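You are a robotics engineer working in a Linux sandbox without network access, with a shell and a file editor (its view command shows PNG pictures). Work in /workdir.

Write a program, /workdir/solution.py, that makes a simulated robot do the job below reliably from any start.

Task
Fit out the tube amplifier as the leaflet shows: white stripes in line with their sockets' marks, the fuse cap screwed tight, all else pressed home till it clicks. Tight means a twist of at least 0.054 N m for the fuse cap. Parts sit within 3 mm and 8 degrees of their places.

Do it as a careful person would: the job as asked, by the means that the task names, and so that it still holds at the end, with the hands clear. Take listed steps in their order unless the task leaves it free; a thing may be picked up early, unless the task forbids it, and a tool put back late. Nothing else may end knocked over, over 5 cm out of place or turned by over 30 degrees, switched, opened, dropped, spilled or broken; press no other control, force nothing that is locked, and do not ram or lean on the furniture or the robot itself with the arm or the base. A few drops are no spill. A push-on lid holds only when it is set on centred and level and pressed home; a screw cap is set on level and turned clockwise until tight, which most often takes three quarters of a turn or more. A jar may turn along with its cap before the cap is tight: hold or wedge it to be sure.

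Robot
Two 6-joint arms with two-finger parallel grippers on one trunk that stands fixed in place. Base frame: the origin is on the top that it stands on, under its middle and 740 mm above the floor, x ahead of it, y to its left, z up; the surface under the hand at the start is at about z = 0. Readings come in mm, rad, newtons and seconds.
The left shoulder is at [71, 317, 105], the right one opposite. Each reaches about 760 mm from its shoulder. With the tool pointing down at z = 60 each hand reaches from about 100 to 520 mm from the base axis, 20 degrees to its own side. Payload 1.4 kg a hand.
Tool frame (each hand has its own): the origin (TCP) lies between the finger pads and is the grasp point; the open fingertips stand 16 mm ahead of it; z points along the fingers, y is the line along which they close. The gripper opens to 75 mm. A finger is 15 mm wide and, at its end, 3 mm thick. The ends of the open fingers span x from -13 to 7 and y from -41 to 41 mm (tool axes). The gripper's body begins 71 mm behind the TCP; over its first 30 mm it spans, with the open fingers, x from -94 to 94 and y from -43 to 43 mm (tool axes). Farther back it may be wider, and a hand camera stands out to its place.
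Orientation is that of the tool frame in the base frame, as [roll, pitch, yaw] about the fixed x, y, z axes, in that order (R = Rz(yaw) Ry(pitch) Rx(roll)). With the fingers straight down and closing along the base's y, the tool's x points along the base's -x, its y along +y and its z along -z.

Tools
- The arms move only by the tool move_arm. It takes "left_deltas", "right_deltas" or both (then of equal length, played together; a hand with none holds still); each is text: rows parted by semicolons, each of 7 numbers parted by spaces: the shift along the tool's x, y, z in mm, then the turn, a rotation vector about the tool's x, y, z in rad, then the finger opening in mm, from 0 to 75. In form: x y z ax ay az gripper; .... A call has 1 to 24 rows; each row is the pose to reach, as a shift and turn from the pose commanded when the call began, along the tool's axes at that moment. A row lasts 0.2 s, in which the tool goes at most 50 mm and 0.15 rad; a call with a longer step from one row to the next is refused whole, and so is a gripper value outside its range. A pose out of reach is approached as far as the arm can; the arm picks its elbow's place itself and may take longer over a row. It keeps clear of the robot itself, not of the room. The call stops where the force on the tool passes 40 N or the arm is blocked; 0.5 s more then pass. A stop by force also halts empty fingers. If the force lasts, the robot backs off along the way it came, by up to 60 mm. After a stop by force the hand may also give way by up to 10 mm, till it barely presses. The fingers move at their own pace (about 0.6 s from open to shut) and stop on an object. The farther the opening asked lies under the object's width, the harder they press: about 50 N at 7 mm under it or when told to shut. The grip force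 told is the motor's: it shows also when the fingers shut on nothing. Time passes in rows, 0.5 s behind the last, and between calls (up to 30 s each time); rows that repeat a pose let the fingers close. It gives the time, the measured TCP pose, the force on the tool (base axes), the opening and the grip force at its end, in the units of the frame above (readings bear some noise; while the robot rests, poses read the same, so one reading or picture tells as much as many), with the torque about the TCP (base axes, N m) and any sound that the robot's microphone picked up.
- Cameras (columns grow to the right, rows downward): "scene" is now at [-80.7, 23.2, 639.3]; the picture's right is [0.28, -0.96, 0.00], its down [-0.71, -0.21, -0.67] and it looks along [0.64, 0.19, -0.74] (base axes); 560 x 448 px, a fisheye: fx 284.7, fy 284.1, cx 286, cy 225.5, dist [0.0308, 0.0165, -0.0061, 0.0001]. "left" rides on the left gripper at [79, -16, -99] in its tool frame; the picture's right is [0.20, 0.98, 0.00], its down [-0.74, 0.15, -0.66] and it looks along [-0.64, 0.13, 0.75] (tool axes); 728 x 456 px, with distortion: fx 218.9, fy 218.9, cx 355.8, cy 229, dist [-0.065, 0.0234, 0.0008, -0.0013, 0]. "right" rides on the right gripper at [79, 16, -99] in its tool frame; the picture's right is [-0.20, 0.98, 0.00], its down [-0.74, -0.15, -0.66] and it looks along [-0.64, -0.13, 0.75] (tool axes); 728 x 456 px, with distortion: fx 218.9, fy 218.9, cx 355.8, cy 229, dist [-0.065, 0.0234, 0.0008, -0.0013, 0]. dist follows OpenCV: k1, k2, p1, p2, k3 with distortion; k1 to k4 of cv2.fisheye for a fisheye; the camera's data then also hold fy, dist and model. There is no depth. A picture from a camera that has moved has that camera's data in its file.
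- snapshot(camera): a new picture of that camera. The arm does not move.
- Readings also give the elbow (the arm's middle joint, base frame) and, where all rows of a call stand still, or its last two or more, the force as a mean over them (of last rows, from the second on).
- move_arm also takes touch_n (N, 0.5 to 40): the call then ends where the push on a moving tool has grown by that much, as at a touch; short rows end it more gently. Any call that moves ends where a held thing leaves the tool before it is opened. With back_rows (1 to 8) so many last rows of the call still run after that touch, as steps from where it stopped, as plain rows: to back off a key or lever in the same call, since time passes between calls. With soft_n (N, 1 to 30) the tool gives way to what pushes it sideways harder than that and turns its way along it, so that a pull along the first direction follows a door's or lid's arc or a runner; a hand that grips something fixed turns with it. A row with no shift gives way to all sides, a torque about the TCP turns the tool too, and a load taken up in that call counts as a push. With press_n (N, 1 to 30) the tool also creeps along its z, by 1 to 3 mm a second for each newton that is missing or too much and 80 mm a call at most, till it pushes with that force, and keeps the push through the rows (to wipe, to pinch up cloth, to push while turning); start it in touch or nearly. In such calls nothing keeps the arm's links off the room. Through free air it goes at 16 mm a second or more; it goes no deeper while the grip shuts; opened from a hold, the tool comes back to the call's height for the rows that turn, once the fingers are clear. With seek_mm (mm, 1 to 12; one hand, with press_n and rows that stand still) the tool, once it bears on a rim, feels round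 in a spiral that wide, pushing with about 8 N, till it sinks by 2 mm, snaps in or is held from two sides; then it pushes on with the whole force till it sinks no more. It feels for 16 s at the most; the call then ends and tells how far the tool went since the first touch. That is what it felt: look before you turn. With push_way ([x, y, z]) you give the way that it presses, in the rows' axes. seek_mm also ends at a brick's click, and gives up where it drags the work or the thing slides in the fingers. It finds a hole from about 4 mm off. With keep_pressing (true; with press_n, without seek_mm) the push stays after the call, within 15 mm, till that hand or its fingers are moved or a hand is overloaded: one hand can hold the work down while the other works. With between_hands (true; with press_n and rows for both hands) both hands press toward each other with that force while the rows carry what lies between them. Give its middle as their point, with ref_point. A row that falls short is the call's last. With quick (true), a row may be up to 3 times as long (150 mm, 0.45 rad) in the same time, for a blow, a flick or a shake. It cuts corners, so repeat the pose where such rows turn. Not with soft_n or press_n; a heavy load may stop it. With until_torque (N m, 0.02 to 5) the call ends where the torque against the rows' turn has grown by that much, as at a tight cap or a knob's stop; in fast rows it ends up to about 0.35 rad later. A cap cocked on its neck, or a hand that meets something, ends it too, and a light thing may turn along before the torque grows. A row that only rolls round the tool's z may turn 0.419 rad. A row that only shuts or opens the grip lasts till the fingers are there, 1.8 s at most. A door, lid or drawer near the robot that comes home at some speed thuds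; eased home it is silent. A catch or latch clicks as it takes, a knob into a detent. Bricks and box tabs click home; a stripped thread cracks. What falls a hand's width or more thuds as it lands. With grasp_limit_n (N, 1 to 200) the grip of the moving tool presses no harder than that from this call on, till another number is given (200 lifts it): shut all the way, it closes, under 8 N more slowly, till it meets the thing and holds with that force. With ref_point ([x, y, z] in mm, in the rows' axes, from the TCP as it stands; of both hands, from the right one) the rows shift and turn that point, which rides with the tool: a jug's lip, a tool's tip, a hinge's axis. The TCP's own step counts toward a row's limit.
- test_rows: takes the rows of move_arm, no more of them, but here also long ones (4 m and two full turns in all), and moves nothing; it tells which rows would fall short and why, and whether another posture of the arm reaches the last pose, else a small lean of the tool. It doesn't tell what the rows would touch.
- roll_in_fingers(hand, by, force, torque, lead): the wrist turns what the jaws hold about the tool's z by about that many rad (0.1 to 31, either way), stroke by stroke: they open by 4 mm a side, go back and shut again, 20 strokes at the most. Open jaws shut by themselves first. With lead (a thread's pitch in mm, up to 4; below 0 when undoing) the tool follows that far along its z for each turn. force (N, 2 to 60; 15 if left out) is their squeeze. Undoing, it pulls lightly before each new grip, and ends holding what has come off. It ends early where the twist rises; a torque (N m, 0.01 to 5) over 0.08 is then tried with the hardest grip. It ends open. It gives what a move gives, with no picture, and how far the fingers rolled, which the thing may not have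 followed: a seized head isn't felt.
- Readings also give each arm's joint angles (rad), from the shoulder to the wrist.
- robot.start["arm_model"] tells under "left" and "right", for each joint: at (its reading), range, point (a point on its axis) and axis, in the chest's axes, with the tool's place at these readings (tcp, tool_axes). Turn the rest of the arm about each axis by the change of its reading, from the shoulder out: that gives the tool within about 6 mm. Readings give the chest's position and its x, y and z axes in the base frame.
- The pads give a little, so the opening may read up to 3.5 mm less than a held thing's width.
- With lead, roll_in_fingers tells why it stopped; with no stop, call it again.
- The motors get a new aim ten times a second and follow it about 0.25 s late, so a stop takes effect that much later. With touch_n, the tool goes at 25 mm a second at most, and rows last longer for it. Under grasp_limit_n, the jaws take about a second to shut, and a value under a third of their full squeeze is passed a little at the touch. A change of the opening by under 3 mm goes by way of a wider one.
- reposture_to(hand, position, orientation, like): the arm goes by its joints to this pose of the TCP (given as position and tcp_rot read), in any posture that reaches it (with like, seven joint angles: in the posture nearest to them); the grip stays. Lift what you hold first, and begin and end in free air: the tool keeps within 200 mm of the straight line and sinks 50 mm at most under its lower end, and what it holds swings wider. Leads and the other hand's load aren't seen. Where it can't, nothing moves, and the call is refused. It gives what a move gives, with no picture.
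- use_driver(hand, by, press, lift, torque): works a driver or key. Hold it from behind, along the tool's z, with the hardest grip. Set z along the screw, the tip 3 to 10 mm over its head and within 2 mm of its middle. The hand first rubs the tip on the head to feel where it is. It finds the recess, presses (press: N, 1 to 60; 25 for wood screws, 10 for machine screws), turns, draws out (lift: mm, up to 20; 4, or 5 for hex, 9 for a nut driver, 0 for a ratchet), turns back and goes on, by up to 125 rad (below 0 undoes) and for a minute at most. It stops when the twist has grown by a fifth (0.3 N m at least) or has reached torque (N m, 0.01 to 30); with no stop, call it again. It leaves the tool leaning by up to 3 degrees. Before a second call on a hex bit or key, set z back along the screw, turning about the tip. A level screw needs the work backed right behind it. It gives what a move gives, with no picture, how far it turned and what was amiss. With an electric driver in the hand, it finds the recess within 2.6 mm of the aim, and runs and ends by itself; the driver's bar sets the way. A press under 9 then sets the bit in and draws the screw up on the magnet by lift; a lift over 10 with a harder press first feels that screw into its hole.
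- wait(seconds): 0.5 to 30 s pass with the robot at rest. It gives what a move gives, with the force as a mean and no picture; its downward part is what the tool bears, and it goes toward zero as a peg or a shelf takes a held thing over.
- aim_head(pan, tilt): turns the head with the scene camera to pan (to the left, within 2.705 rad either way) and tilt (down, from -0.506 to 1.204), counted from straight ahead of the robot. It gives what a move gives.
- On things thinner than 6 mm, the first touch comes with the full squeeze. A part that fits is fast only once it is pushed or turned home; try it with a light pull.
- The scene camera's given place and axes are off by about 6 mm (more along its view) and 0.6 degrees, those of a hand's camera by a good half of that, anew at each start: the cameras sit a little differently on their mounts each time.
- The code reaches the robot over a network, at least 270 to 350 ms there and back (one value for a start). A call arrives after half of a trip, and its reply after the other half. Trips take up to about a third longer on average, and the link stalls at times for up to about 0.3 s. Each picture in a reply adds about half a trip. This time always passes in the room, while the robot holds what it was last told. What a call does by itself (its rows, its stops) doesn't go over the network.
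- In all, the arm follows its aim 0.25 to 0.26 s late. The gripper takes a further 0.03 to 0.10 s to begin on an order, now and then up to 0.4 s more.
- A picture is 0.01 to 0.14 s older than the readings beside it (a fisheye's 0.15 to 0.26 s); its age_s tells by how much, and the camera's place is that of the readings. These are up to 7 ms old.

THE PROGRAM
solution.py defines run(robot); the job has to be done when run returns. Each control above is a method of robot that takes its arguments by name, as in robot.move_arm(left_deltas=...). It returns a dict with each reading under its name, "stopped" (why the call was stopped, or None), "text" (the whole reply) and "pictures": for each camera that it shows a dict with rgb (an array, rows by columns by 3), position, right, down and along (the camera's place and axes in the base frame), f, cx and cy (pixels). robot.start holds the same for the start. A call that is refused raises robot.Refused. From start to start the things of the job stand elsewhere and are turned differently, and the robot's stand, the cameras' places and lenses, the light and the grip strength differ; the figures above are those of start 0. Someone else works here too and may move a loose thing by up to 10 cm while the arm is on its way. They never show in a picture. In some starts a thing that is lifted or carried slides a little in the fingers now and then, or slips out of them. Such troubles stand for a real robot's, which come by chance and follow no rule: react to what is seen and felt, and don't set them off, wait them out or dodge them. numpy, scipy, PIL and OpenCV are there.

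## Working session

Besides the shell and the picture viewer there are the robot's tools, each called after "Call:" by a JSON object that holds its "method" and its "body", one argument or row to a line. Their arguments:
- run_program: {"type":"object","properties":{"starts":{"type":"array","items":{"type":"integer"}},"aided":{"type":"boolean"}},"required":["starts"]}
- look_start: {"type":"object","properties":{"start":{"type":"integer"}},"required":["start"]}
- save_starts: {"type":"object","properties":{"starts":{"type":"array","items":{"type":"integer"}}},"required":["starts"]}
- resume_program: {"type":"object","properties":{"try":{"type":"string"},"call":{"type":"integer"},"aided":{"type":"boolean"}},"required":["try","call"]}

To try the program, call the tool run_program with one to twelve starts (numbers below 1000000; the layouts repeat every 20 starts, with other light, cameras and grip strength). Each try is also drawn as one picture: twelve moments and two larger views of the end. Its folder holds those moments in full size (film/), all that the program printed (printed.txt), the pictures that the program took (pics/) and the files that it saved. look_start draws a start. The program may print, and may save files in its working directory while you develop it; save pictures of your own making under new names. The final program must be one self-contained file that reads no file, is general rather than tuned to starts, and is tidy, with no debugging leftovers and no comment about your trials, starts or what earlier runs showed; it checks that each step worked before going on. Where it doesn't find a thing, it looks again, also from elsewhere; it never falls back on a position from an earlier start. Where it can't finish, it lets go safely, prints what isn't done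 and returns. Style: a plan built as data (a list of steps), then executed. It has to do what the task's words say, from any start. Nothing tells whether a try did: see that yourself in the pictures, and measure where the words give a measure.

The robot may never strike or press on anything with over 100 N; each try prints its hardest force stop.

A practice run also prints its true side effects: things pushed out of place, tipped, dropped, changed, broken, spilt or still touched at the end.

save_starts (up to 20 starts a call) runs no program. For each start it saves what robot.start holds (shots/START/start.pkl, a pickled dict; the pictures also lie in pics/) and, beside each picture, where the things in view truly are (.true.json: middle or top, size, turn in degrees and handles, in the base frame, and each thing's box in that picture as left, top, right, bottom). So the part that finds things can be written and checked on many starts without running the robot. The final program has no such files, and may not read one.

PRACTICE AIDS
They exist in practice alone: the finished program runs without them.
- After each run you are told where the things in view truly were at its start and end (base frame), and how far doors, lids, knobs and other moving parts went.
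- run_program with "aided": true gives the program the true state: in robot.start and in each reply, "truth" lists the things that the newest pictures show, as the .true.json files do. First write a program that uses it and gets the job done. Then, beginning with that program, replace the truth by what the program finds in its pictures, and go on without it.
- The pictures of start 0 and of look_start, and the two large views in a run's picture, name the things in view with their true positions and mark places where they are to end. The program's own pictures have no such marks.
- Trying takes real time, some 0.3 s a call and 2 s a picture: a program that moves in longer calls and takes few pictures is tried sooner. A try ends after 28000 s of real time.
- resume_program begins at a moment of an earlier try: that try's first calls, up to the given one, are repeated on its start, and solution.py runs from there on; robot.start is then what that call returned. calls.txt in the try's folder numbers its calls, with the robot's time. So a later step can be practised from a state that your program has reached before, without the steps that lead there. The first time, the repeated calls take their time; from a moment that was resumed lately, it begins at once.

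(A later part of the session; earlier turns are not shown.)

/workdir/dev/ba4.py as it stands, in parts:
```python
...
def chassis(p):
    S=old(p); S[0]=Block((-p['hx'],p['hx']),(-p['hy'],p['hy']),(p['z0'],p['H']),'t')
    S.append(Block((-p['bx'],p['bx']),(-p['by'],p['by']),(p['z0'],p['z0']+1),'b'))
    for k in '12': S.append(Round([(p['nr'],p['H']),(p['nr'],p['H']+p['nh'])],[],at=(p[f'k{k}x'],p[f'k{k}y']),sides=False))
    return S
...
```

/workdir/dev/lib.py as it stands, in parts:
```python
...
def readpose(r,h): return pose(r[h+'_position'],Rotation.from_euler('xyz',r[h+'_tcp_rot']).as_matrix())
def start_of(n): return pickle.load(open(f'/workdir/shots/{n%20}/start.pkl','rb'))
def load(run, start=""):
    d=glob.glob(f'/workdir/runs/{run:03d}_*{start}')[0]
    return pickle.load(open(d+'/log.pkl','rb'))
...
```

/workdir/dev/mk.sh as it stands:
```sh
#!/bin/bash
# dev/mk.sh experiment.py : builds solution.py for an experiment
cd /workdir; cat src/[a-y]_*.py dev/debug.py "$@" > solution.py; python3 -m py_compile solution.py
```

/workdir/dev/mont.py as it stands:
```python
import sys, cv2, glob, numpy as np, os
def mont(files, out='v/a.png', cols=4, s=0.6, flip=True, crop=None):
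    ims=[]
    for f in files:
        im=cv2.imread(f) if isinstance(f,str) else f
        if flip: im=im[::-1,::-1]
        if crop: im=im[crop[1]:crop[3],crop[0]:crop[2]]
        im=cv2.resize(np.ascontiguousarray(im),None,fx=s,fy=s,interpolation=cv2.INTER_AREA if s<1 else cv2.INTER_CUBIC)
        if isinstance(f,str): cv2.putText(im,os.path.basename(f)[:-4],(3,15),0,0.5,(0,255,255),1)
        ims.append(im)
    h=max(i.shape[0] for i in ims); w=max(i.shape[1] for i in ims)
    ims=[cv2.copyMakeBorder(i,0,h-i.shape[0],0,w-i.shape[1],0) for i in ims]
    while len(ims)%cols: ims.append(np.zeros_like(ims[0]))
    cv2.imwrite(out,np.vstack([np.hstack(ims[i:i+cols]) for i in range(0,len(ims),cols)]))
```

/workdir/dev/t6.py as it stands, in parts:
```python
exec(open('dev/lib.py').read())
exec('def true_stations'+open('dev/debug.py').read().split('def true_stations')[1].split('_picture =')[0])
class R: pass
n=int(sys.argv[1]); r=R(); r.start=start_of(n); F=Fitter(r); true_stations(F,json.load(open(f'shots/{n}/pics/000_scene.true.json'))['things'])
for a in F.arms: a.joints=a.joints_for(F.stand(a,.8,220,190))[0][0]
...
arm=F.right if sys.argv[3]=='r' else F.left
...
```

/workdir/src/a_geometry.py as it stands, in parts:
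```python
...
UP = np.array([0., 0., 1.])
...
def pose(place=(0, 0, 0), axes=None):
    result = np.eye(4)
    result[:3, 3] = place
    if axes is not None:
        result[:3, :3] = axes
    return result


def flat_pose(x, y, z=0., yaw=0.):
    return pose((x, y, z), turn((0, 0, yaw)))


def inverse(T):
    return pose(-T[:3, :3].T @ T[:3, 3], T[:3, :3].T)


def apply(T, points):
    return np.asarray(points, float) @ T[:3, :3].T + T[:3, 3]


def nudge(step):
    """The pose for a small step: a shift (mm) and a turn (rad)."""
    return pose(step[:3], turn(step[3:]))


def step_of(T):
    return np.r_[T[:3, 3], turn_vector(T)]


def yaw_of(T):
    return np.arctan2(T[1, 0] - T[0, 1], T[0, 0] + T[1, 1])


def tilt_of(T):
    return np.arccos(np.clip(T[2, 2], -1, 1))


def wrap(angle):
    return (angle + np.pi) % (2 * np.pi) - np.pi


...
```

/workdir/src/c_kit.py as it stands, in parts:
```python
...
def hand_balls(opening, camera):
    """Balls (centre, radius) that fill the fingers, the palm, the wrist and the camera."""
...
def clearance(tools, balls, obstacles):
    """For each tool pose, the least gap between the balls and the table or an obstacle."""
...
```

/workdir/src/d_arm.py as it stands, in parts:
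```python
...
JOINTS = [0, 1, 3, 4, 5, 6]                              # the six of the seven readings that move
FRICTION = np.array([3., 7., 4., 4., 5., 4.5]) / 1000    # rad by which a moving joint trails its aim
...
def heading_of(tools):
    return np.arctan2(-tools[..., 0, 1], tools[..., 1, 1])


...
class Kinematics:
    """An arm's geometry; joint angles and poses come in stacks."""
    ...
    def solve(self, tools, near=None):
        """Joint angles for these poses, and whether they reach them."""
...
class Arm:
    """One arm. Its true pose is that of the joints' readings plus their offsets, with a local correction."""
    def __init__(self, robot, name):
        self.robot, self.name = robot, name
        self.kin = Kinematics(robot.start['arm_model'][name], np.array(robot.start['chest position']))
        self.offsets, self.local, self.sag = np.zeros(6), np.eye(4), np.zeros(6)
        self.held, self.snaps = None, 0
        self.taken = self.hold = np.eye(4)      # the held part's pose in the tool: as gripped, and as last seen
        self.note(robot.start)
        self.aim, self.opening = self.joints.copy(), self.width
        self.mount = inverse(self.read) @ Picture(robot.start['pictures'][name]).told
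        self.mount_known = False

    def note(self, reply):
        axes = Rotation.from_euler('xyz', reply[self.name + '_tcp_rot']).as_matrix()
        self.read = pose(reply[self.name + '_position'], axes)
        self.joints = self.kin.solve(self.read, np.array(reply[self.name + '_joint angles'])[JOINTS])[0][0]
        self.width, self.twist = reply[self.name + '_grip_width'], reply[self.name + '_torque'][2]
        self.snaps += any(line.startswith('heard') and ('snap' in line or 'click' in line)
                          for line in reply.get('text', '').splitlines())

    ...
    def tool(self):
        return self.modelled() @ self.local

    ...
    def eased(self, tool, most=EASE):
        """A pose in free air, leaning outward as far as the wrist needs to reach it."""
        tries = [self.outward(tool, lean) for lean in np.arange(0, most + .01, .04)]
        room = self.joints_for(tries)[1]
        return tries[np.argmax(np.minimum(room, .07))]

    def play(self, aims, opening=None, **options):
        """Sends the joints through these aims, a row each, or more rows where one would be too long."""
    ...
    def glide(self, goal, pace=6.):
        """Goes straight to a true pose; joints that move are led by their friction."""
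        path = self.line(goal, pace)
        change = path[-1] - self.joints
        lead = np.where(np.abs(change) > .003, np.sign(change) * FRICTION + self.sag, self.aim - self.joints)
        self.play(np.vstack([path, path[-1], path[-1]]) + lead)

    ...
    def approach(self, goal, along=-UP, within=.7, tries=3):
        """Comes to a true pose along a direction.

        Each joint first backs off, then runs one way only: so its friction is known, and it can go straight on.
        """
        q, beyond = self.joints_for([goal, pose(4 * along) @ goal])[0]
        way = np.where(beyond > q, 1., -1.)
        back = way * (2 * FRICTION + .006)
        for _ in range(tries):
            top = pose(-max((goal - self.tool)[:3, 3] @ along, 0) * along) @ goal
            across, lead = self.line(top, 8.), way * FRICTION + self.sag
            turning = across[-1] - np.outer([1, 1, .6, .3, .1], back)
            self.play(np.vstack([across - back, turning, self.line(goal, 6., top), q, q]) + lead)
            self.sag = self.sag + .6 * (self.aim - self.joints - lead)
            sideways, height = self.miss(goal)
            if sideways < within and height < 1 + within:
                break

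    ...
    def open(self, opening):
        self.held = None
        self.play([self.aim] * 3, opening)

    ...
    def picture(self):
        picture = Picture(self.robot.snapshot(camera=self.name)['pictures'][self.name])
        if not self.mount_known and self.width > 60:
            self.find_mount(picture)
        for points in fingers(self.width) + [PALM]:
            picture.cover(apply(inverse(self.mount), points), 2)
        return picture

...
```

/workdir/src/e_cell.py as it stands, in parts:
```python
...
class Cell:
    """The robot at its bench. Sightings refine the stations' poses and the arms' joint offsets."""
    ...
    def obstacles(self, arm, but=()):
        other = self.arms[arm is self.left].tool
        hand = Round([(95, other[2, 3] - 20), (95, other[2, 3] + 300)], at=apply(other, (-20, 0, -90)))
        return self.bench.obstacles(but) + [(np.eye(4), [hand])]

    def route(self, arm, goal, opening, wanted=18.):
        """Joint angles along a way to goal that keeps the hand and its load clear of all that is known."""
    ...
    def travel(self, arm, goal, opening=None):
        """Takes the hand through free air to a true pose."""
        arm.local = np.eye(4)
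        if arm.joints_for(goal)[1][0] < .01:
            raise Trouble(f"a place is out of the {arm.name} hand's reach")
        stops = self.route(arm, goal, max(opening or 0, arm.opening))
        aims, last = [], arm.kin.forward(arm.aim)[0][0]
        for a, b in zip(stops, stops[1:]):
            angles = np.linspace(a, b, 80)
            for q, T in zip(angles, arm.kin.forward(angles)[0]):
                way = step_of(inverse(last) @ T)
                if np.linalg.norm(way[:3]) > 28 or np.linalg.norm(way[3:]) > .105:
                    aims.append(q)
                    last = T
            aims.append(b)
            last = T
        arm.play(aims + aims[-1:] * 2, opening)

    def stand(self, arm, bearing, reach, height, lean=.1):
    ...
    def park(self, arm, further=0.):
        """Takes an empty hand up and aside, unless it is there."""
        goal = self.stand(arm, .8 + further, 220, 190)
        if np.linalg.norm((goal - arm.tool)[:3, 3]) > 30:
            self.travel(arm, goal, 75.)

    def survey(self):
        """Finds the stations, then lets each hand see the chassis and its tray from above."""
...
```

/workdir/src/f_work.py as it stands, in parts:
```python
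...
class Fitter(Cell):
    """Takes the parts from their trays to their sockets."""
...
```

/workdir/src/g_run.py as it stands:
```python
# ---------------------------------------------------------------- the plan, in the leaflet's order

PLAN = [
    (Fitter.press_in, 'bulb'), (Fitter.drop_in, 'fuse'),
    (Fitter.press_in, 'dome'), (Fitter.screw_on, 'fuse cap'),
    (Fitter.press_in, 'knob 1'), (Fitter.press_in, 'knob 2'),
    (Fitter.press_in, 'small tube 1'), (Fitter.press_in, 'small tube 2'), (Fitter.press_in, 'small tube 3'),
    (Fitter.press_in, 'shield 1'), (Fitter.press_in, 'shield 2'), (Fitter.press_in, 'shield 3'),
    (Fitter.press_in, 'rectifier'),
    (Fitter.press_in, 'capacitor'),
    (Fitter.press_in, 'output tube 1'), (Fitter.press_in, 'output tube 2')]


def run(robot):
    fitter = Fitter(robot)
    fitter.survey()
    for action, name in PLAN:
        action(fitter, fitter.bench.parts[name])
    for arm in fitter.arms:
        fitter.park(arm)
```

```bash
cd /workdir && cp dev/debug.py dev/debug_old.py && cat > dev/truth.py <<'E'
def true_stations(cell, truth):
    T = {}
    for t in truth: T.setdefault(t['name'], []).append(t)
    c = T['amplifier chassis'][0]; cell.bench.chassis.pose = flat_pose(*c['centre'][:2], 0, np.radians(c['yaw'] + 90))
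    for name, y in (('pilot dome', 90), ('fuse cap', -30), ('pilot bulb', 30), ('glass fuse', -90)):
        if name in T:
            d = T[name][0]; cell.bench.stations[1].pose = flat_pose(*d['centre'][:2], 0, np.radians(d['yaw'] + 90)) @ flat_pose(0, y); break
    k = T['round control knob']; cell.bench.stations[2].pose = flat_pose(*np.mean([t['centre'][:2] for t in k], 0), 0, np.radians(k[0]['yaw'] + 90))
E
sed -i "s#^exec('def true_stations'.*#exec(open('dev/truth.py').read())#" dev/t3.py dev/t6.py
cat > dev/debug.py <<'E'


# ---- development only
import pickle, time, traceback
np.set_printoptions(precision=2, suppress=True, linewidth=220)
SHOTS, CALLS, LINES = [], [], []
def deg(s): return np.r_[s[:3], np.degrees(s[3:])]
def say(*a):
    LINES.append('[%4d %6.1f] ' % (SPY.n, SPY.t) + ' '.join(str(x) for x in a))
def save():
    open('log.txt', 'w').write('\n'.join(LINES) + '\n'); pickle.dump((CALLS, SHOTS), open('log.pkl', 'wb'))
class Spy:
    def __init__(s, robot): s.r = robot; s.start = robot.start; s.Refused = robot.Refused; s.n = 0; s.t = 0; s.truth = None
    def __getattr__(s, name):
        f = getattr(s.r, name)
        def call(**kw):
            try: r = f(**kw)
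            except s.Refused as e:
                say('   REFUSED', name, e); raise
            s.n += 1; s.t = r.get('time', s.t); s.last = r
            CALLS.append((s.n, name, {k: v for k, v in kw.items()}, {k: v for k, v in r.items() if k not in ('pictures', 'text', 'truth')}))
            if r.get('pictures'): s.truth = r.get('truth')
            known = ('left_', 'right_', 'chest', 'head pan', 'time', 'left joints', 'right joints', 'taken')
            extra = [l for l in r['text'].split('\n') if not l.startswith(known)]
            if extra or r['stopped']: say('   <%s>' % name, r['stopped'], '|', ' | '.join(extra))
            return r
        return call
def hook(cls, name, before=None, after=None):
    f = getattr(cls, name)
    def g(self, *a, **k):
        state = before(self, *a, **k) if before else None
        try: r = f(self, *a, **k)
        except Trouble as e:
            say('   TROUBLE in', name, ':', e); raise
        if after: after(self, state, r, *a, **k)
        return r
    setattr(cls, name, g)
def hl(T): return 'heading %.0f lean %.0f' % (np.degrees(heading_of(T)), np.degrees(np.arccos(-T[2, 2])))
def shot(cell, arm, picture, **more):
    if not hasattr(picture, 'shot'):
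        picture.shot = dict(n=SPY.n, hand=arm.name, truth=SPY.truth); SHOTS.append(picture.shot)
    picture.shot.update(mount=arm.mount.copy(), width=arm.width, tool=arm.tool, joints=arm.joints.copy(), held=arm.held and arm.held.name, hold=arm.hold, taken=arm.taken, offsets=arm.offsets,
                        stations=[s.pose for s in cell.bench.stations], parts={p.name: (p.station and p.station.name, p.pose) for p in cell.bench.parts.values()}, **more)
def _sight(c, before, f, arm, station, picture, but=(), fresh=False):
    say('   sight', arm.name, station.name, 'fresh' * fresh, 'support %.2f n %d' % (f.support, f.count) if f else 'FAILED', deg(step_of(inverse(before) @ inverse(station.pose) @ arm.tool)))
    shot(c, arm, picture, station=station.name, but=[p.name for p in but], before=before)
hook(Cell, 'sight', lambda c, arm, station, *a, **k: inverse(station.pose) @ arm.tool, _sight)
def _fit_part(c, _, r, arm, picture, part, at, root, start=None):
    say('      fit_part', part.name, 'support %.2f n %d' % (r[0].support, r[0].count), deg(step_of(inverse(at) @ r[1])))
    shot(c, arm, picture); picture.shot.setdefault('fits', []).append((part.name, at, r[1], r[0].support))
hook(Cell, 'fit_part', None, _fit_part)
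def truth_line(c, arm):
    if not SPY.truth or not arm.held: return ''
    T = {}
    ch = [t for t in SPY.truth if t['name'] == 'amplifier chassis']
    if not ch: return ''
    C = flat_pose(*ch[0]['centre'][:2], 0, np.radians(ch[0]['yaw'] + 90))
    mine = inverse(c.bench.chassis.pose) @ arm.tool @ arm.hold; mid = apply(mine, arm.held.kind.height / 2 * UP)
    t = min(SPY.truth, key=lambda t: np.linalg.norm(apply(inverse(C), t['centre']) - mid))
    return '| truth %s minus mine %s tilt %s/%.1f yaw %.0f/%.0f' % (t['name'], apply(inverse(C), t['centre']) - mid, t['tilt'], np.degrees(tilt_of(mine)), np.degrees(wrap(np.radians(t['yaw'] - ch[0]['yaw']))), np.degrees(yaw_of(mine)))
def _hold(c, before, f, arm, picture):
    mine = inverse(arm.held.seat) @ inverse(c.bench.chassis.pose) @ arm.tool @ arm.hold
    say('   hold step', deg(step_of(inverse(before) @ arm.hold)), 'foot', mine[:3, 3], truth_line(c, arm)); shot(c, arm, picture)
hook(Cell, 'see_hold', lambda c, arm, p: arm.hold, _hold)
hook(Cell, 'locate', None, lambda c, _, r, s, p: say('locate', s.name, r, s.pose[:2, 3], round(np.degrees(yaw_of(s.pose)), 1)))
hook(Cell, 'find', None, lambda c, _, r, arm, pic, part, *a, **k: say('   FIND', part.name, r, part.pose[:3, 3]))
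hook(Cell, 'travel', lambda c, arm, goal, *a, **k: say('  travel', arm.name, goal[:3, 3].round(), hl(goal)))
hook(Arm, 'approach', None, lambda a, _, r, goal, *x, **k: say('   approach miss', (a.tool - goal)[:3, 3], 'sag', a.sag * 1000))
hook(Arm, 'find_mount', None, lambda a, _, r, p: say('   mount', a.name, a.mount_known, a.mount[:3, 3]))
hook(Arm, 'shut', None, lambda a, _, r, f: say('   shut: width', a.width, 'force', SPY.last[a.name + '_grip_force']))
hook(Fitter, 'take', lambda c, part: say('TAKE', part.name))
hook(Fitter, 'insert', lambda c, arm, part, *a, **k: say('INSERT', part.name))
hook(Fitter, 'leave', lambda c, arm, part, *a, **k: say('LEAVE', part.name))
SINKING = []
def _sink_end(c, _, r, arm, part, *a, **k):
    SINKING.clear(); say('  SINK', part.name, r)
hook(Fitter, 'sink', lambda c, arm, part, *a, **k: SINKING.append((c, part)), _sink_end)
def _play(arm, _, r, aims, *a, **k):
    if SINKING or (arm.held and arm.held.name == 'fuse cap' and (arm.tool @ arm.hold)[2, 3] < 66) or (not arm.held and 15 < arm.width < 24 and arm.opening == 0):
        part = SINKING[0][1] if SINKING else CELL.bench.parts['fuse cap']
        mine = inverse(part.seat) @ inverse(CELL.bench.chassis.pose) @ arm.tool @ arm.hold
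        say('      rows', len(aims), 'foot', deg(step_of(mine)), 'F', SPY.last[arm.name + '_ft_force'], 'Tz', arm.twist, 'w', arm.width)
hook(Arm, 'play', None, _play)
def _init(c, _, r, robot):
    global CELL; CELL = c
hook(Cell, '__init__', None, _init)
_run = run
def run(robot):
    global SPY
    SPY = Spy(robot)
    try: _run(SPY)
    except Exception:
        say(traceback.format_exc()); print(traceback.format_exc()[-400:])
    say('END cpu %.0f' % time.process_time()); print('ended at', SPY.n, SPY.t); save()
E
python3 - <<'E'
s=open('/workdir/src/g_run.py').read()
s=s.replace('''        action(fitter, fitter.bench.parts[name])
''','''        part = fitter.bench.parts[name]
        try:
            getattr(fitter, action)(part)
        except Trouble as trouble:
            print(name, trouble)
            return
''')
import re
s=re.sub(r'Fitter\.(\w+),',r"'\1',",s)
open('/workdir/src/g_run.py','w').write(s)
E
dev/mk.sh && echo ok
```

```text
ok
```

Call:
{"method": "run_program", "body": {
  "starts": [0,3,9,13],
  "aided": true
}}

```text
start 0: the program ran to its end; ended at 4 s after 1 calls; force stops 0; side effects: none; picture: runs/015_start0/film.png
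truly, at the start (base frame, mm): amplifier chassis middle [326.0, 152.0, 54.0], turned -90.0 degrees; glass fuse middle [273.0, 583.0, 24.0], turned -93.0 degrees; pilot bulb middle [267.0, 463.0, 22.0], turned -93.0 degrees; fuse cap middle [270.0, 523.0, 20.0], turned -93.0 degrees; pilot dome middle [263.0, 403.0, 27.0], turned -93.0 degrees; round control knob middle [274.0, -190.0, 18.0], turned -98.0 degrees; round control knob middle [262.0, -269.0, 18.0], turned -98.0 degrees; small tube middle [342.0, 559.0, 38.0], turned -93.0 degrees; small tube middle [338.0, 489.0, 38.0], turned -93.0 degrees; small tube middle [334.0, 419.0, 38.0], turned -93.0 degrees; tube shield middle [412.0, 555.0, 38.0], turned -93.0 degrees; tube shield middle [408.0, 485.0, 38.0], turned -93.0 degrees; tube shield middle [404.0, 415.0, 38.0], turned -93.0 degrees; rectifier tube middle [365.0, -157.0, 54.0], turned -63.0 degrees; can capacitor middle [356.0, -217.0, 54.0], turned -148.0 degrees; output tube middle [348.0, -271.0, 64.0], turned -123.0 degrees
truly, at the end (base frame, mm): amplifier chassis middle [326.0, 152.0, 54.0], turned -90.0 degrees; glass fuse middle [273.0, 583.0, 24.0], turned -93.0 degrees; pilot bulb middle [267.0, 463.0, 22.0], turned -93.0 degrees; fuse cap middle [270.0, 523.0, 20.0], turned -93.0 degrees; pilot dome middle [263.0, 403.0, 27.0], turned -93.0 degrees; round control knob middle [274.0, -190.0, 18.0], turned -98.0 degrees; round control knob middle [262.0, -269.0, 18.0], turned -98.0 degrees; small tube middle [342.0, 559.0, 38.0], turned -93.0 degrees; small tube middle [338.0, 489.0, 38.0], turned -93.0 degrees; small tube middle [334.0, 419.0, 38.0], turned -93.0 degrees; tube shield middle [412.0, 555.0, 38.0], turned -93.0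 degrees; tube shield middle [408.0, 485.0, 38.0], turned -93.0 degrees; tube shield middle [404.0, 415.0, 38.0], turned -93.0 degrees; rectifier tube middle [365.0, -157.0, 54.0], turned -63.0 degrees; can capacitor middle [356.0, -217.0, 54.0], turned -148.0 degrees; output tube middle [348.0, -271.0, 64.0], turned -123.0 degrees
 survey
    arm.glide(pose((0, 0, max(175 - arm.tool[2, 3], 1))) @ arm.tool, 15.)
    ~~~~~~~~~^^^^^^^^^^^^^^^^^^^^^^^^^^^^^^^^^^^^^^^^^^^^^^^^^^^^^^^^^^^^
  File "solution.py", line 831, in glide
    path = self.line(goal, pace)
  File "solution.py", line 826, in line
    raise Trouble(f"a place is out of the {self.name} hand's reach")
<run_path>.Trouble: a place is out of the right hand's reach

ended at 1 4.1

start 3: the program ran to its end; ended at 3 s after 1 calls; force stops 0; side effects: none; picture: runs/015_start3/film.png
truly, at the start (base frame, mm): amplifier chassis middle [374.0, 175.0, 54.0], turned -77.0 degrees; glass fuse middle [269.0, 581.0, 24.0], turned -92.0 degrees; fuse cap middle [267.0, 521.0, 20.0], turned -92.0 degrees; pilot dome middle [263.0, 401.0, 27.0], turned -92.0 degrees; round control knob middle [269.0, -191.0, 18.0], turned -89.0 degrees; round control knob middle [270.0, -271.0, 18.0], turned -89.0 degrees; small tube middle [338.0, 559.0, 38.0], turned -92.0 degrees; small tube middle [336.0, 489.0, 38.0], turned -92.0 degrees; small tube middle [334.0, 419.0, 38.0], turned -92.0 degrees; tube shield middle [408.0, 557.0, 38.0], turned -92.0 degrees; tube shield middle [406.0, 487.0, 38.0], turned -92.0 degrees; tube shield middle [404.0, 417.0, 38.0], turned -92.0 degrees; rectifier tube middle [354.0, -145.0, 54.0], turned -54.0 degrees; can capacitor middle [354.0, -205.0, 54.0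], turned -139.0 degrees; output tube middle [355.0, -260.0, 64.0], turned -114.0 degrees; output tube middle [355.0, -315.0, 64.0], turned -29.0 degrees
truly, at the end (base frame, mm): amplifier chassis middle [374.0, 175.0, 54.0], turned -77.0 degrees; glass fuse middle [269.0, 581.0, 24.0], turned -92.0 degrees; fuse cap middle [267.0, 521.0, 20.0], turned -92.0 degrees; pilot dome middle [263.0, 401.0, 27.0], turned -92.0 degrees; round control knob middle [269.0, -191.0, 18.0], turned -89.0 degrees; round control knob middle [270.0, -271.0, 18.0], turned -89.0 degrees; small tube middle [338.0, 559.0, 38.0], turned -92.0 degrees; small tube middle [336.0, 489.0, 38.0], turned -92.0 degrees; small tube middle [334.0, 419.0, 38.0], turned -92.0 degrees; tube shield middle [408.0, 557.0, 38.0], turned -92.0 degrees; tube shield middle [406.0, 487.0, 38.0], turned -92.0 degrees; tube shield middle [404.0, 417.0, 38.0], turned -92.0 degrees; rectifier tube middle [354.0, -145.0, 54.0], turned -54.0 degrees; can capacitor middle [354.0, -205.0, 54.0], turned -139.0 degrees; output tube middle [355.0, -260.0, 64.0], turned -114.0 degrees; output tube middle [355.0, -315.0, 64.0], turned -29.0 degrees
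path, path[-1], path[-1]]) + lead)
    ~~~~~~~~~^^^^^^^^^^^^^^^^^^^^^^^^^^^^^^^^^^^^^^^^^^^^^^
  File "solution.py", line 1481, in g
    try: r = f(self, *a, **k)
             ~^^^^^^^^^^^^^^^
  File "solution.py", line 810, in play
    raise Trouble(f'a move of the {self.name} hand was refused: {refusal}')
<run_path>.Trouble: a move of the left hand was refused: 75.1 is not a number from 0 to 75

ended at 0 0

start 9: the program ran to its end; ended at 0 s after 0 calls; force stops 0; side effects: none; picture: runs/015_start9/film.png
truly, at the start (base frame, mm): amplifier chassis middle [309.0, 174.0, 54.0], turned -107.0 degrees; glass fuse middle [208.0, 575.0, 24.0], turned -90.0 degrees; pilot bulb middle [209.0, 455.0, 22.0], turned -90.0 degrees; fuse cap middle [209.0, 515.0, 20.0], turned -90.0 degrees; pilot dome middle [210.0, 395.0, 27.0], turned -90.0 degrees; round control knob middle [226.0, -178.0, 18.0], turned -96.0 degrees; round control knob middle [217.0, -258.0, 18.0], turned -96.0 degrees; small tube middle [278.0, 556.0, 38.0], turned -90.0 degrees; small tube middle [279.0, 486.0, 38.0], turned -90.0 degrees; small tube middle [280.0, 416.0, 38.0], turned -90.0 degrees; tube shield middle [348.0, 557.0, 38.0], turned -90.0 degrees; tube shield middle [349.0, 487.0, 38.0], turned -90.0 degrees; tube shield middle [350.0, 417.0, 38.0], turned -90.0 degrees; rectifier tube middle [315.0, -142.0, 54.0], turned -61.0 degrees; can capacitor middle [309.0, -202.0, 54.0], turned -146.0 degrees; output tube middle [303.0, -257.0, 64.0], turned -121.0 degrees
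truly, at the end (base frame, mm): amplifier chassis middle [309.0, 174.0, 54.0], turned -107.0 degrees; glass fuse middle [208.0, 575.0, 24.0], turned -90.0 degrees; pilot bulb middle [209.0, 455.0, 22.0], turned -90.0 degrees; fuse cap middle [209.0, 515.0, 20.0], turned -90.0 degrees; pilot dome middle [210.0, 395.0, 27.0], turned -90.0 degrees; round control knob middle [226.0, -178.0, 18.0], turned -96.0 degrees; round control knob middle [217.0, -258.0, 18.0], turned -96.0 degrees; small tube middle [278.0, 556.0, 38.0], turned -90.0 degrees; small tube middle [279.0, 486.0, 38.0], turned -90.0 degrees; small tube middle [280.0, 416.0, 38.0], turned -90.0 degrees; tube shield middle [348.0, 557.0, 38.0], turned -90.0 degrees; tube shield middle [349.0, 487.0, 38.0], turned -90.0 degrees; tube shield middle [350.0, 417.0, 38.0], turned -90.0 degrees; rectifier tube middle [315.0, -142.0, 54.0], turned -61.0 degrees; can capacitor middle [309.0, -202.0, 54.0], turned -146.0 degrees; output tube middle [303.0, -257.0, 64.0], turned -121.0 degrees
n survey
    arm.glide(pose((0, 0, max(175 - arm.tool[2, 3], 1))) @ arm.tool, 15.)
    ~~~~~~~~~^^^^^^^^^^^^^^^^^^^^^^^^^^^^^^^^^^^^^^^^^^^^^^^^^^^^^^^^^^^^
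  File "solution.py", line 831, in glide
    path = self.line(goal, pace)
  File "solution.py", line 826, in line
    raise Trouble(f"a place is out of the {self.name} hand's reach")
<run_path>.Trouble: a place is out of the left hand's reach

ended at 0 0

start 13: the program ran to its end; ended at 5 s after 1 calls; force stops 0; side effects: none; picture: runs/015_start13/film.png
truly, at the start (base frame, mm): amplifier chassis middle [344.0, 152.0, 54.0], turned -88.0 degrees; glass fuse middle [260.0, 530.0, 24.0], turned -90.0 degrees; pilot bulb middle [260.0, 410.0, 22.0], turned -90.0 degrees; fuse cap middle [260.0, 470.0, 20.0], turned -90.0 degrees; pilot dome middle [260.0, 350.0, 27.0], turned -90.0 degrees; round control knob middle [261.0, -252.0, 18.0], turned -92.0 degrees; round control knob middle [258.0, -332.0, 18.0], turned -92.0 degrees; small tube middle [330.0, 510.0, 38.0], turned -90.0 degrees; small tube middle [330.0, 440.0, 38.0], turned -90.0 degrees; small tube middle [330.0, 370.0, 38.0], turned -90.0 degrees; tube shield middle [400.0, 510.0, 38.0], turned -90.0 degrees; tube shield middle [400.0, 440.0, 38.0], turned -90.0 degrees; tube shield middle [400.0, 370.0, 38.0], turned -90.0 degrees; rectifier tube middle [347.0, -209.0, 54.0], turned -57.0 degrees; can capacitor middle [345.0, -269.0, 54.0], turned -142.0 degrees; output tube middle [343.0, -324.0, 64.0], turned -117.0 degrees
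truly, at the end (base frame, mm): amplifier chassis middle [344.0, 152.0, 54.0], turned -88.0 degrees; glass fuse middle [260.0, 530.0, 24.0], turned -90.0 degrees; pilot bulb middle [260.0, 410.0, 22.0], turned -90.0 degrees; fuse cap middle [260.0, 470.0, 20.0], turned -90.0 degrees; pilot dome middle [260.0, 350.0, 27.0], turned -90.0 degrees; round control knob middle [261.0, -252.0, 18.0], turned -92.0 degrees; round control knob middle [258.0, -332.0, 18.0], turned -92.0 degrees; small tube middle [330.0, 510.0, 38.0], turned -90.0 degrees; small tube middle [330.0, 440.0, 38.0], turned -90.0 degrees; small tube middle [330.0, 370.0, 38.0], turned -90.0 degrees; tube shield middle [400.0, 510.0, 38.0], turned -90.0 degrees; tube shield middle [400.0, 440.0, 38.0], turned -90.0 degrees; tube shield middle [400.0, 370.0, 38.0], turned -90.0 degrees; rectifier tube middle [347.0, -209.0, 54.0], turned -57.0 degrees; can capacitor middle [345.0, -269.0, 54.0], turned -142.0 degrees; output tube middle [343.0, -324.0, 64.0], turned -117.0 degrees
 survey
    arm.glide(pose((0, 0, max(175 - arm.tool[2, 3], 1))) @ arm.tool, 15.)
    ~~~~~~~~~^^^^^^^^^^^^^^^^^^^^^^^^^^^^^^^^^^^^^^^^^^^^^^^^^^^^^^^^^^^^
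  File "solution.py", line 831, in glide
    path = self.line(goal, pace)
  File "solution.py", line 826, in line
    raise Trouble(f"a place is out of the {self.name} hand's reach")
<run_path>.Trouble: a place is out of the right hand's reach

ended at 1 4.4
```

```bash
cd /workdir && python3 - <<'E'
def sub(path, old, new):
    s=open(path).read(); assert s.count(old)==1, (path, old, s.count(old)); open(path,'w').write(s.replace(old,new))
sub('src/e_cell.py','arm.glide(pose((0, 0, max(175 - arm.tool[2, 3], 1))) @ arm.tool, 15.)','arm.glide(arm.eased(pose(max(165 - arm.tool[2, 3], 1) * UP) @ arm.tool, .6), 15.)')
sub('src/d_arm.py','self.aim, self.opening = self.joints.copy(), self.width','self.aim, self.opening = self.joints.copy(), min(self.width, 75.)')
E
cat > dev/dry.py <<'E'
# dry run: kinematics only, perfect sight
exec(open('dev/lib.py').read()); exec(open('dev/truth.py').read())
import traceback, types
class Refused(Exception): pass
class Dry:
    Refused = Refused
    def __init__(s, n):
        s.start = start_of(n); s.t = 0; s.calls = 0; s.pics = 0; s.worst = (99, '')
        s.kin = {h: Kinematics(s.start['arm_model'][h], np.array(s.start['chest position'])) for h in ('left', 'right')}
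        s.T = {h: readpose(s.start, h) for h in s.kin}; s.q = {h: s.kin[h].solve(s.T[h], np.array(s.start[h + '_joint angles'])[JOINTS])[0][0] for h in s.kin}
        s.w = {h: 75. for h in s.kin}; s.what = ''; s.leaf = 1e9
    def reply(s, text=''):
        r = dict(stopped=None, text=text, time=s.t)
        for h in s.kin:
            q7 = np.zeros(7); q7[JOINTS] = s.q[h]
            r.update({h + '_position': s.T[h][:3, 3], h + '_tcp_rot': Rotation.from_matrix(s.T[h][:3, :3]).as_euler('xyz'), h + '_joint angles': q7, h + '_grip_width': s.w[h], h + '_torque': [0, 0, s.twist(h)], h + '_ft_force': [0, 0, 0]})
        return r
    def twist(s, h): return .3 if s.screwed > 14.7 else 0
    screwed = 0
    def move_arm(s, **kw):
        h = 'left' if 'left_deltas' in kw else 'right'; arm = F.left if h == 'left' else F.right
        rows = np.array([r.split() for r in kw[h + '_deltas'].split(';')], float); T0 = last = s.T[h]; s.calls += 1; s.t += .9 + .2 * len(rows); text = ''; Ts = []
        assert len(rows) <= 24
        for r in rows:
            T = T0 @ nudge(r[:6]); d = step_of(inverse(last) @ T); last = T; Ts.append(T)
            if np.linalg.norm(d[:3]) > 50 or np.linalg.norm(d[3:]) > .15 or not 0 <= r[6] <= 75: raise Refused('long row')
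            q, ok = s.kin[h].solve(T, s.q[h])
            if not ok[0] or (np.minimum(q - s.kin[h].limits[:, 0], s.kin[h].limits[:, 1] - q) < -.012).any(): print('    REACH', s.what, q, ok)
            if s.what == 'fuse cap' and r[6] == 0 and (T @ arm.hold)[2, 3] < 65 and (T @ arm.hold)[2, 3] > 55: s.screwed += abs(q[0, 5] - s.q[h][5])
            s.q[h] = q[0]
        s.T[h] = T; part = F.bench.parts.get(s.what)
        B = hand_balls(s.w[h], arm.mount[:3, 3]); g = clearance(np.array(Ts), B, F.obstacles(arm, [part] if part else [])).min()
        if g < s.worst[0]: s.worst = (round(g, 1), s.what)
        s.w[h] = max(r[6], part.kind.width - 1) if r[6] == 0 else r[6]
        if arm.held and (T @ arm.hold)[2, 3] < arm.held.kind.home_at + 1 and (T @ arm.hold)[2, 3] > 35: text = 'heard: snap'
        return s.reply(text)
    def aim_head(s, **k): return s.reply()
def look(self, arm, station, *a, **k): R.pics += 1; R.t += .5
Cell.look = look; Cell.confirm = lambda *a, **k: True; Cell.see_hold = lambda *a, **k: None; Cell.sight = lambda *a, **k: True
def _pic(arm): arm.mount_known = True
Arm.picture = _pic; FRICTION = FRICTION * 0
Cell.fit_part = lambda c, arm, pic, part, at, *a, **k: (types.SimpleNamespace(support=.8, count=100), at)
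for n in eval(sys.argv[1]):
    R = Dry(n); F = Fitter(R); t0 = time.time()
    Cell.locate_all = lambda c, *a: true_stations(c, json.load(open(f'shots/{n}/pics/000_scene.true.json'))['things'])
    try:
        F.survey()
        for action, name in PLAN:
            R.what = name; getattr(F, action)(F.bench.parts[name])
        for a in F.arms: F.park(a)
        print(n, 'ok', 'sim %.0f calls %d pics %d' % (R.t, R.calls, R.pics), 'worst gap', R.worst, 'cpu %.0f' % (time.time() - t0), flush=True)
    except Exception as e:
        print(n, 'FAIL', R.what, repr(e), ' < '.join('%s:%d' % (f.name, f.lineno) for f in traceback.extract_tb(e.__traceback__)[::-1]), flush=True)
E
cat > dev/dryall.sh <<'E'
#!/bin/bash
cd /workdir; export OMP_NUM_THREADS=1
python3 dev/dry.py "range(0,20,2)" > v/p0.txt 2>&1 &
python3 dev/dry.py "range(1,20,2)" > v/p1.txt 2>&1; wait; cat v/p0.txt v/p1.txt | cut -c1-260
E
chmod +x dev/dryall.sh; dev/dryall.sh
```

```text
0 ok sim 823 calls 313 pics 107 worst gap (np.float64(1.6), 'fuse') cpu 10
2 FAIL rectifier Trouble("a place is out of the left hand's reach") line:170 < approach:195 < close_in:98 < take:90 < press_in:210 < <module>:49
4 ok sim 832 calls 315 pics 107 worst gap (np.float64(1.6), 'fuse') cpu 10
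6 ok sim 821 calls 314 pics 107 worst gap (np.float64(1.6), 'fuse') cpu 10
8 ok sim 827 calls 313 pics 107 worst gap (np.float64(-4.8), 'knob 2') cpu 10
10 ok sim 828 calls 315 pics 107 worst gap (np.float64(1.6), 'fuse') cpu 10
12 ok sim 828 calls 314 pics 107 worst gap (np.float64(1.6), 'fuse') cpu 10
14 ok sim 819 calls 312 pics 107 worst gap (np.float64(1.6), 'fuse') cpu 10
16 ok sim 827 calls 314 pics 107 worst gap (np.float64(1.6), 'fuse') cpu 11
18 ok sim 823 calls 313 pics 107 worst gap (np.float64(-5.2), 'knob 2') cpu 10
1 FAIL rectifier Trouble("a place is out of the left hand's reach") line:170 < approach:195 < close_in:98 < take:90 < press_in:210 < <module>:49
3 ok sim 829 calls 313 pics 107 worst gap (np.float64(1.6), 'fuse') cpu 10
5 ok sim 833 calls 316 pics 107 worst gap (np.float64(1.6), 'fuse') cpu 10
7 FAIL knob 1 Trouble("a place is out of the right hand's reach") line:170 < approach:195 < line_up:148 < insert:190 < press_in:211 < <module>:49
9 ok sim 820 calls 313 pics 107 worst gap (np.float64(1.6), 'fuse') cpu 10
11 ok sim 851 calls 324 pics 108 worst gap (np.float64(1.6), 'fuse') cpu 10
13 ok sim 824 calls 314 pics 107 worst gap (np.float64(1.6), 'fuse') cpu 10
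15 ok sim 829 calls 315 pics 107 worst gap (np.float64(1.6), 'fuse') cpu 10
17 ok sim 834 calls 316 pics 107 worst gap (np.float64(1.6), 'fuse') cpu 11
19 FAIL output tube 2 Trouble("a place is out of the right hand's reach") line:170 < approach:195 < line_up:148 < insert:190 < press_in:211 < <module>:49
```

```bash
cd /workdir && python3 - <<'E'
def sub(path, old, new):
    s=open(path).read(); assert s.count(old)==1, (path, old, s.count(old)); open(path,'w').write(s.replace(old,new))
sub('src/d_arm.py','top = pose(-max((goal - self.tool)[:3, 3] @ along, 0) * along) @ goal','top = self.eased(pose(-max((goal - self.tool)[:3, 3] @ along, 0) * along) @ goal)')
sub('dev/dry.py',"s.worst = (round(g, 1), s.what)","s.worst = (round(float(g), 1), s.what, [f.name for f in traceback.extract_stack()][-5:-2])")
sub('dev/dry.py',"        if g < s.worst[0]:","        if s.what not in ('fuse', 'bulb') and g < s.worst[0]:")
E
dev/dryall.sh
```

```text
0 ok sim 823 calls 313 pics 107 worst gap (1.7, 'fuse cap', ['<module>', 'screw_on']) cpu 10
2 ok sim 851 calls 322 pics 108 worst gap (1.8, 'fuse cap', ['<module>', 'screw_on']) cpu 10
4 ok sim 832 calls 315 pics 107 worst gap (1.7, 'fuse cap', ['<module>', 'screw_on']) cpu 9
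6 ok sim 821 calls 314 pics 107 worst gap (1.7, 'fuse cap', ['<module>', 'screw_on']) cpu 9
8 ok sim 827 calls 313 pics 107 worst gap (-4.8, 'knob 2', ['press_in', 'take', 'travel']) cpu 9
10 ok sim 828 calls 315 pics 107 worst gap (1.8, 'fuse cap', ['<module>', 'screw_on']) cpu 10
12 ok sim 828 calls 314 pics 107 worst gap (1.8, 'fuse cap', ['<module>', 'screw_on']) cpu 10
14 ok sim 819 calls 312 pics 107 worst gap (1.6, 'fuse cap', ['<module>', 'screw_on']) cpu 9
16 ok sim 827 calls 314 pics 107 worst gap (1.7, 'fuse cap', ['<module>', 'screw_on']) cpu 9
18 ok sim 823 calls 313 pics 107 worst gap (-5.2, 'knob 2', ['press_in', 'take', 'travel']) cpu 9
1 ok sim 832 calls 316 pics 107 worst gap (1.8, 'fuse cap', ['<module>', 'screw_on']) cpu 10
3 ok sim 829 calls 313 pics 107 worst gap (1.8, 'fuse cap', ['<module>', 'screw_on']) cpu 10
5 ok sim 833 calls 316 pics 107 worst gap (1.8, 'fuse cap', ['<module>', 'screw_on']) cpu 9
7 ok sim 832 calls 315 pics 107 worst gap (1.8, 'fuse cap', ['<module>', 'screw_on']) cpu 9
9 ok sim 820 calls 313 pics 107 worst gap (1.7, 'fuse cap', ['<module>', 'screw_on']) cpu 10
11 ok sim 851 calls 324 pics 108 worst gap (1.9, 'fuse cap', ['<module>', 'screw_on']) cpu 10
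13 ok sim 824 calls 314 pics 107 worst gap (1.8, 'fuse cap', ['<module>', 'screw_on']) cpu 10
15 ok sim 829 calls 315 pics 107 worst gap (1.7, 'fuse cap', ['<module>', 'screw_on']) cpu 9
17 ok sim 833 calls 316 pics 107 worst gap (1.7, 'fuse cap', ['<module>', 'screw_on']) cpu 9
19 ok sim 831 calls 315 pics 107 worst gap (1.7, 'fuse cap', ['<module>', 'screw_on']) cpu 10
```

```bash
cd /workdir && cat > dev/ed.py <<'E'
def sub(path, old, new):
    path = '/workdir/' + (path if '/' in path else __import__('glob').glob('/workdir/src/' + path + '_*.py')[0][9:])
    s = open(path).read(); assert s.count(old) == 1, (path, old, s.count(old)); open(path, 'w').write(s.replace(old, new))
E
python3 - <<'E'
exec(open('/workdir/dev/ed.py').read())
sub('e','''        stops = self.route(arm, goal, max(opening or 0, arm.opening))
''','''        narrow = min(opening or 75., arm.opening)
        stops = self.route(arm, goal, narrow)
''')
sub('e','''        arm.play(aims + aims[-1:] * 2, opening)
''','''        arm.play(aims + aims[-1:] * 2, narrow)
        if opening and opening > narrow:
            arm.open(opening)
''')
E
export OMP_NUM_THREADS=1; python3 dev/dry.py "[8,18]"; dev/mk.sh
```

```text
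8 ok sim 853 calls 331 pics 107 worst gap (-4.8, 'knob 2', ['press_in', 'take', 'travel']) cpu 10
18 ok sim 848 calls 330 pics 107 worst gap (-5.2, 'knob 2', ['press_in', 'take', 'travel']) cpu 10
```

Call:
{"method": "run_program", "body": {
  "starts": [0,3,9,13],
  "aided": true
}}

```text
start 0: the program ran to its end; ended at 53 s after 26 calls; force stops 0; side effects: none; picture: runs/016_start0/film.png
truly, at the start (base frame, mm): amplifier chassis middle [326.0, 152.0, 54.0], turned -90.0 degrees; glass fuse middle [273.0, 583.0, 24.0], turned -93.0 degrees; pilot bulb middle [267.0, 463.0, 22.0], turned -93.0 degrees; fuse cap middle [270.0, 523.0, 20.0], turned -93.0 degrees; pilot dome middle [263.0, 403.0, 27.0], turned -93.0 degrees; round control knob middle [274.0, -190.0, 18.0], turned -98.0 degrees; round control knob middle [262.0, -269.0, 18.0], turned -98.0 degrees; small tube middle [342.0, 559.0, 38.0], turned -93.0 degrees; small tube middle [338.0, 489.0, 38.0], turned -93.0 degrees; small tube middle [334.0, 419.0, 38.0], turned -93.0 degrees; tube shield middle [412.0, 555.0, 38.0], turned -93.0 degrees; tube shield middle [408.0, 485.0, 38.0], turned -93.0 degrees; tube shield middle [404.0, 415.0, 38.0], turned -93.0 degrees; rectifier tube middle [365.0, -157.0, 54.0], turned -63.0 degrees; can capacitor middle [356.0, -217.0, 54.0], turned -148.0 degrees; output tube middle [348.0, -271.0, 64.0], turned -123.0 degrees
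truly, at the end (base frame, mm): amplifier chassis middle [326.0, 152.0, 54.0], turned -90.0 degrees; pilot bulb middle [267.0, 463.0, 22.0], turned -93.0 degrees; fuse cap middle [270.0, 523.0, 20.0], turned -93.0 degrees; pilot dome middle [263.0, 403.0, 27.0], turned -93.0 degrees; round control knob middle [274.0, -190.0, 18.0], turned -98.0 degrees; round control knob middle [262.0, -269.0, 18.0], turned -98.0 degrees; small tube middle [338.0, 489.0, 38.0], turned -93.0 degrees; small tube middle [334.0, 419.0, 38.0], turned -93.0 degrees; tube shield middle [412.0, 555.0, 38.0], turned -93.0 degrees; tube shield middle [408.0, 485.0, 38.0], turned -93.0 degrees; tube shield middle [404.0, 415.0, 38.0], turned -93.0 degrees; rectifier tube middle [365.0, -157.0, 54.0], turned -63.0 degrees; can capacitor middle [356.0, -217.0, 54.0], turned -148.0 degrees; output tube middle [348.0, -271.0, 64.0], turned -123.0 degrees; output tube middle [340.0, -326.0, 64.0], turned -38.0 degrees; amplifier parts board middle [368.0, 487.0, 10.0], turned -93.0 degrees
bulb the fingers did not get the bulb
ended at 26 52.5

start 3: the program ran to its end; ended at 53 s after 29 calls; force stops 0; side effects: none; picture: runs/016_start3/film.png
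truly, at the start (base frame, mm): amplifier chassis middle [374.0, 175.0, 54.0], turned -77.0 degrees; glass fuse middle [269.0, 581.0, 24.0], turned -92.0 degrees; fuse cap middle [267.0, 521.0, 20.0], turned -92.0 degrees; pilot dome middle [263.0, 401.0, 27.0], turned -92.0 degrees; round control knob middle [269.0, -191.0, 18.0], turned -89.0 degrees; round control knob middle [270.0, -271.0, 18.0], turned -89.0 degrees; small tube middle [338.0, 559.0, 38.0], turned -92.0 degrees; small tube middle [336.0, 489.0, 38.0], turned -92.0 degrees; small tube middle [334.0, 419.0, 38.0], turned -92.0 degrees; tube shield middle [408.0, 557.0, 38.0], turned -92.0 degrees; tube shield middle [406.0, 487.0, 38.0], turned -92.0 degrees; tube shield middle [404.0, 417.0, 38.0], turned -92.0 degrees; rectifier tube middle [354.0, -145.0, 54.0], turned -54.0 degrees; can capacitor middle [354.0, -205.0, 54.0], turned -139.0 degrees; output tube middle [355.0, -260.0, 64.0], turned -114.0 degrees; output tube middle [355.0, -315.0, 64.0], turned -29.0 degrees
truly, at the end (base frame, mm): amplifier chassis middle [374.0, 175.0, 54.0], turned -77.0 degrees; pilot bulb middle [265.0, 461.0, 22.0], turned -92.0 degrees; fuse cap middle [267.0, 521.0, 20.0], turned -92.0 degrees; pilot dome middle [263.0, 401.0, 27.0], turned -92.0 degrees; round control knob middle [269.0, -191.0, 18.0], turned -89.0 degrees; round control knob middle [270.0, -271.0, 18.0], turned -89.0 degrees; small tube middle [338.0, 559.0, 38.0], turned -92.0 degrees; small tube middle [336.0, 489.0, 38.0], turned -92.0 degrees; small tube middle [334.0, 419.0, 38.0], turned -92.0 degrees; tube shield middle [408.0, 557.0, 38.0], turned -92.0 degrees; tube shield middle [406.0, 487.0, 38.0], turned -92.0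 degrees; tube shield middle [404.0, 417.0, 38.0], turned -92.0 degrees; rectifier tube middle [354.0, -145.0, 54.0], turned -54.0 degrees; can capacitor middle [354.0, -205.0, 54.0], turned -139.0 degrees; output tube middle [355.0, -260.0, 64.0], turned -114.0 degrees; output tube middle [355.0, -315.0, 64.0], turned -29.0 degrees
bulb the bulb is never where it was seen
ended at 29 52.0

start 9: the program ran to its end; ended at 54 s after 24 calls; force stops 0; side effects: none; picture: runs/016_start9/film.png
truly, at the start (base frame, mm): amplifier chassis middle [309.0, 174.0, 54.0], turned -107.0 degrees; glass fuse middle [208.0, 575.0, 24.0], turned -90.0 degrees; pilot bulb middle [209.0, 455.0, 22.0], turned -90.0 degrees; fuse cap middle [209.0, 515.0, 20.0], turned -90.0 degrees; pilot dome middle [210.0, 395.0, 27.0], turned -90.0 degrees; round control knob middle [226.0, -178.0, 18.0], turned -96.0 degrees; round control knob middle [217.0, -258.0, 18.0], turned -96.0 degrees; small tube middle [278.0, 556.0, 38.0], turned -90.0 degrees; small tube middle [279.0, 486.0, 38.0], turned -90.0 degrees; small tube middle [280.0, 416.0, 38.0], turned -90.0 degrees; tube shield middle [348.0, 557.0, 38.0], turned -90.0 degrees; tube shield middle [349.0, 487.0, 38.0], turned -90.0 degrees; tube shield middle [350.0, 417.0, 38.0], turned -90.0 degrees; rectifier tube middle [315.0, -142.0, 54.0], turned -61.0 degrees; can capacitor middle [309.0, -202.0, 54.0], turned -146.0 degrees; output tube middle [303.0, -257.0, 64.0], turned -121.0 degrees
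truly, at the end (base frame, mm): amplifier chassis middle [309.0, 174.0, 54.0], turned -107.0 degrees; glass fuse middle [208.0, 575.0, 24.0], turned -90.0 degrees; pilot bulb middle [209.0, 455.0, 22.0], turned -90.0 degrees; fuse cap middle [209.0, 515.0, 20.0], turned -90.0 degrees; pilot dome middle [210.0, 395.0, 27.0], turned -90.0 degrees; round control knob middle [226.0, -178.0, 18.0], turned -96.0 degrees; round control knob middle [217.0, -258.0, 18.0], turned -96.0 degrees; small tube middle [279.0, 486.0, 38.0], turned -90.0 degrees; small tube middle [280.0, 416.0, 38.0], turned -90.0 degrees; tube shield middle [348.0, 557.0, 38.0], turned -90.0 degrees; tube shield middle [349.0, 487.0, 38.0], turned -90.0 degrees; tube shield middle [350.0, 417.0, 38.0], turned -90.0 degrees; rectifier tube middle [315.0, -142.0, 54.0], turned -61.0 degrees; can capacitor middle [309.0, -202.0, 54.0], turned -146.0 degrees; output tube middle [303.0, -257.0, 64.0], turned -121.0 degrees; output tube middle [297.0, -311.0, 64.0], turned -36.0 degrees
bulb the fingers did not get the bulb
ended at 24 53.6

start 13: the program ran to its end; ended at 21 s after 11 calls; force stops 0; side effects: none; picture: runs/016_start13/film.png
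truly, at the start (base frame, mm): amplifier chassis middle [344.0, 152.0, 54.0], turned -88.0 degrees; glass fuse middle [260.0, 530.0, 24.0], turned -90.0 degrees; pilot bulb middle [260.0, 410.0, 22.0], turned -90.0 degrees; fuse cap middle [260.0, 470.0, 20.0], turned -90.0 degrees; pilot dome middle [260.0, 350.0, 27.0], turned -90.0 degrees; round control knob middle [261.0, -252.0, 18.0], turned -92.0 degrees; round control knob middle [258.0, -332.0, 18.0], turned -92.0 degrees; small tube middle [330.0, 510.0, 38.0], turned -90.0 degrees; small tube middle [330.0, 440.0, 38.0], turned -90.0 degrees; small tube middle [330.0, 370.0, 38.0], turned -90.0 degrees; tube shield middle [400.0, 510.0, 38.0], turned -90.0 degrees; tube shield middle [400.0, 440.0, 38.0], turned -90.0 degrees; tube shield middle [400.0, 370.0, 38.0], turned -90.0 degrees; rectifier tube middle [347.0, -209.0, 54.0], turned -57.0 degrees; can capacitor middle [345.0, -269.0, 54.0], turned -142.0 degrees; output tube middle [343.0, -324.0, 64.0], turned -117.0 degrees
truly, at the end (base frame, mm): amplifier chassis middle [344.0, 152.0, 54.0], turned -88.0 degrees; pilot bulb middle [260.0, 410.0, 22.0], turned -90.0 degrees; fuse cap middle [260.0, 470.0, 20.0], turned -90.0 degrees; pilot dome middle [260.0, 350.0, 27.0], turned -90.0 degrees; round control knob middle [261.0, -252.0, 18.0], turned -92.0 degrees; round control knob middle [258.0, -332.0, 18.0], turned -92.0 degrees; small tube middle [330.0, 510.0, 38.0], turned -90.0 degrees; small tube middle [330.0, 440.0, 38.0], turned -90.0 degrees; small tube middle [330.0, 370.0, 38.0], turned -90.0 degrees; tube shield middle [400.0, 510.0, 38.0], turned -90.0 degrees; tube shield middle [400.0, 440.0, 38.0], turned -90.0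 degrees; tube shield middle [400.0, 370.0, 38.0], turned -90.0 degrees; rectifier tube middle [347.0, -209.0, 54.0], turned -57.0 degrees; can capacitor middle [345.0, -269.0, 54.0], turned -142.0 degrees; output tube middle [343.0, -324.0, 64.0], turned -117.0 degrees; output tube middle [342.0, -379.0, 64.0], turned -32.0 degrees
   ~~~~~~~~~^^^^^^^^^^^^
  File "solution.py", line 1153, in park
    self.travel(arm, goal, 75.)
    ~~~~~~~~~~~^^^^^^^^^^^^^^^^
  File "solution.py", line 1484, in g
    try: r = f(self, *a, **k)
             ~^^^^^^^^^^^^^^^
  File "solution.py", line 1126, in travel
    raise Trouble(f"a place is out of the {arm.name} hand's reach")
<run_path>.Trouble: a place is out of the right hand's reach

ended at 11 20.4
```

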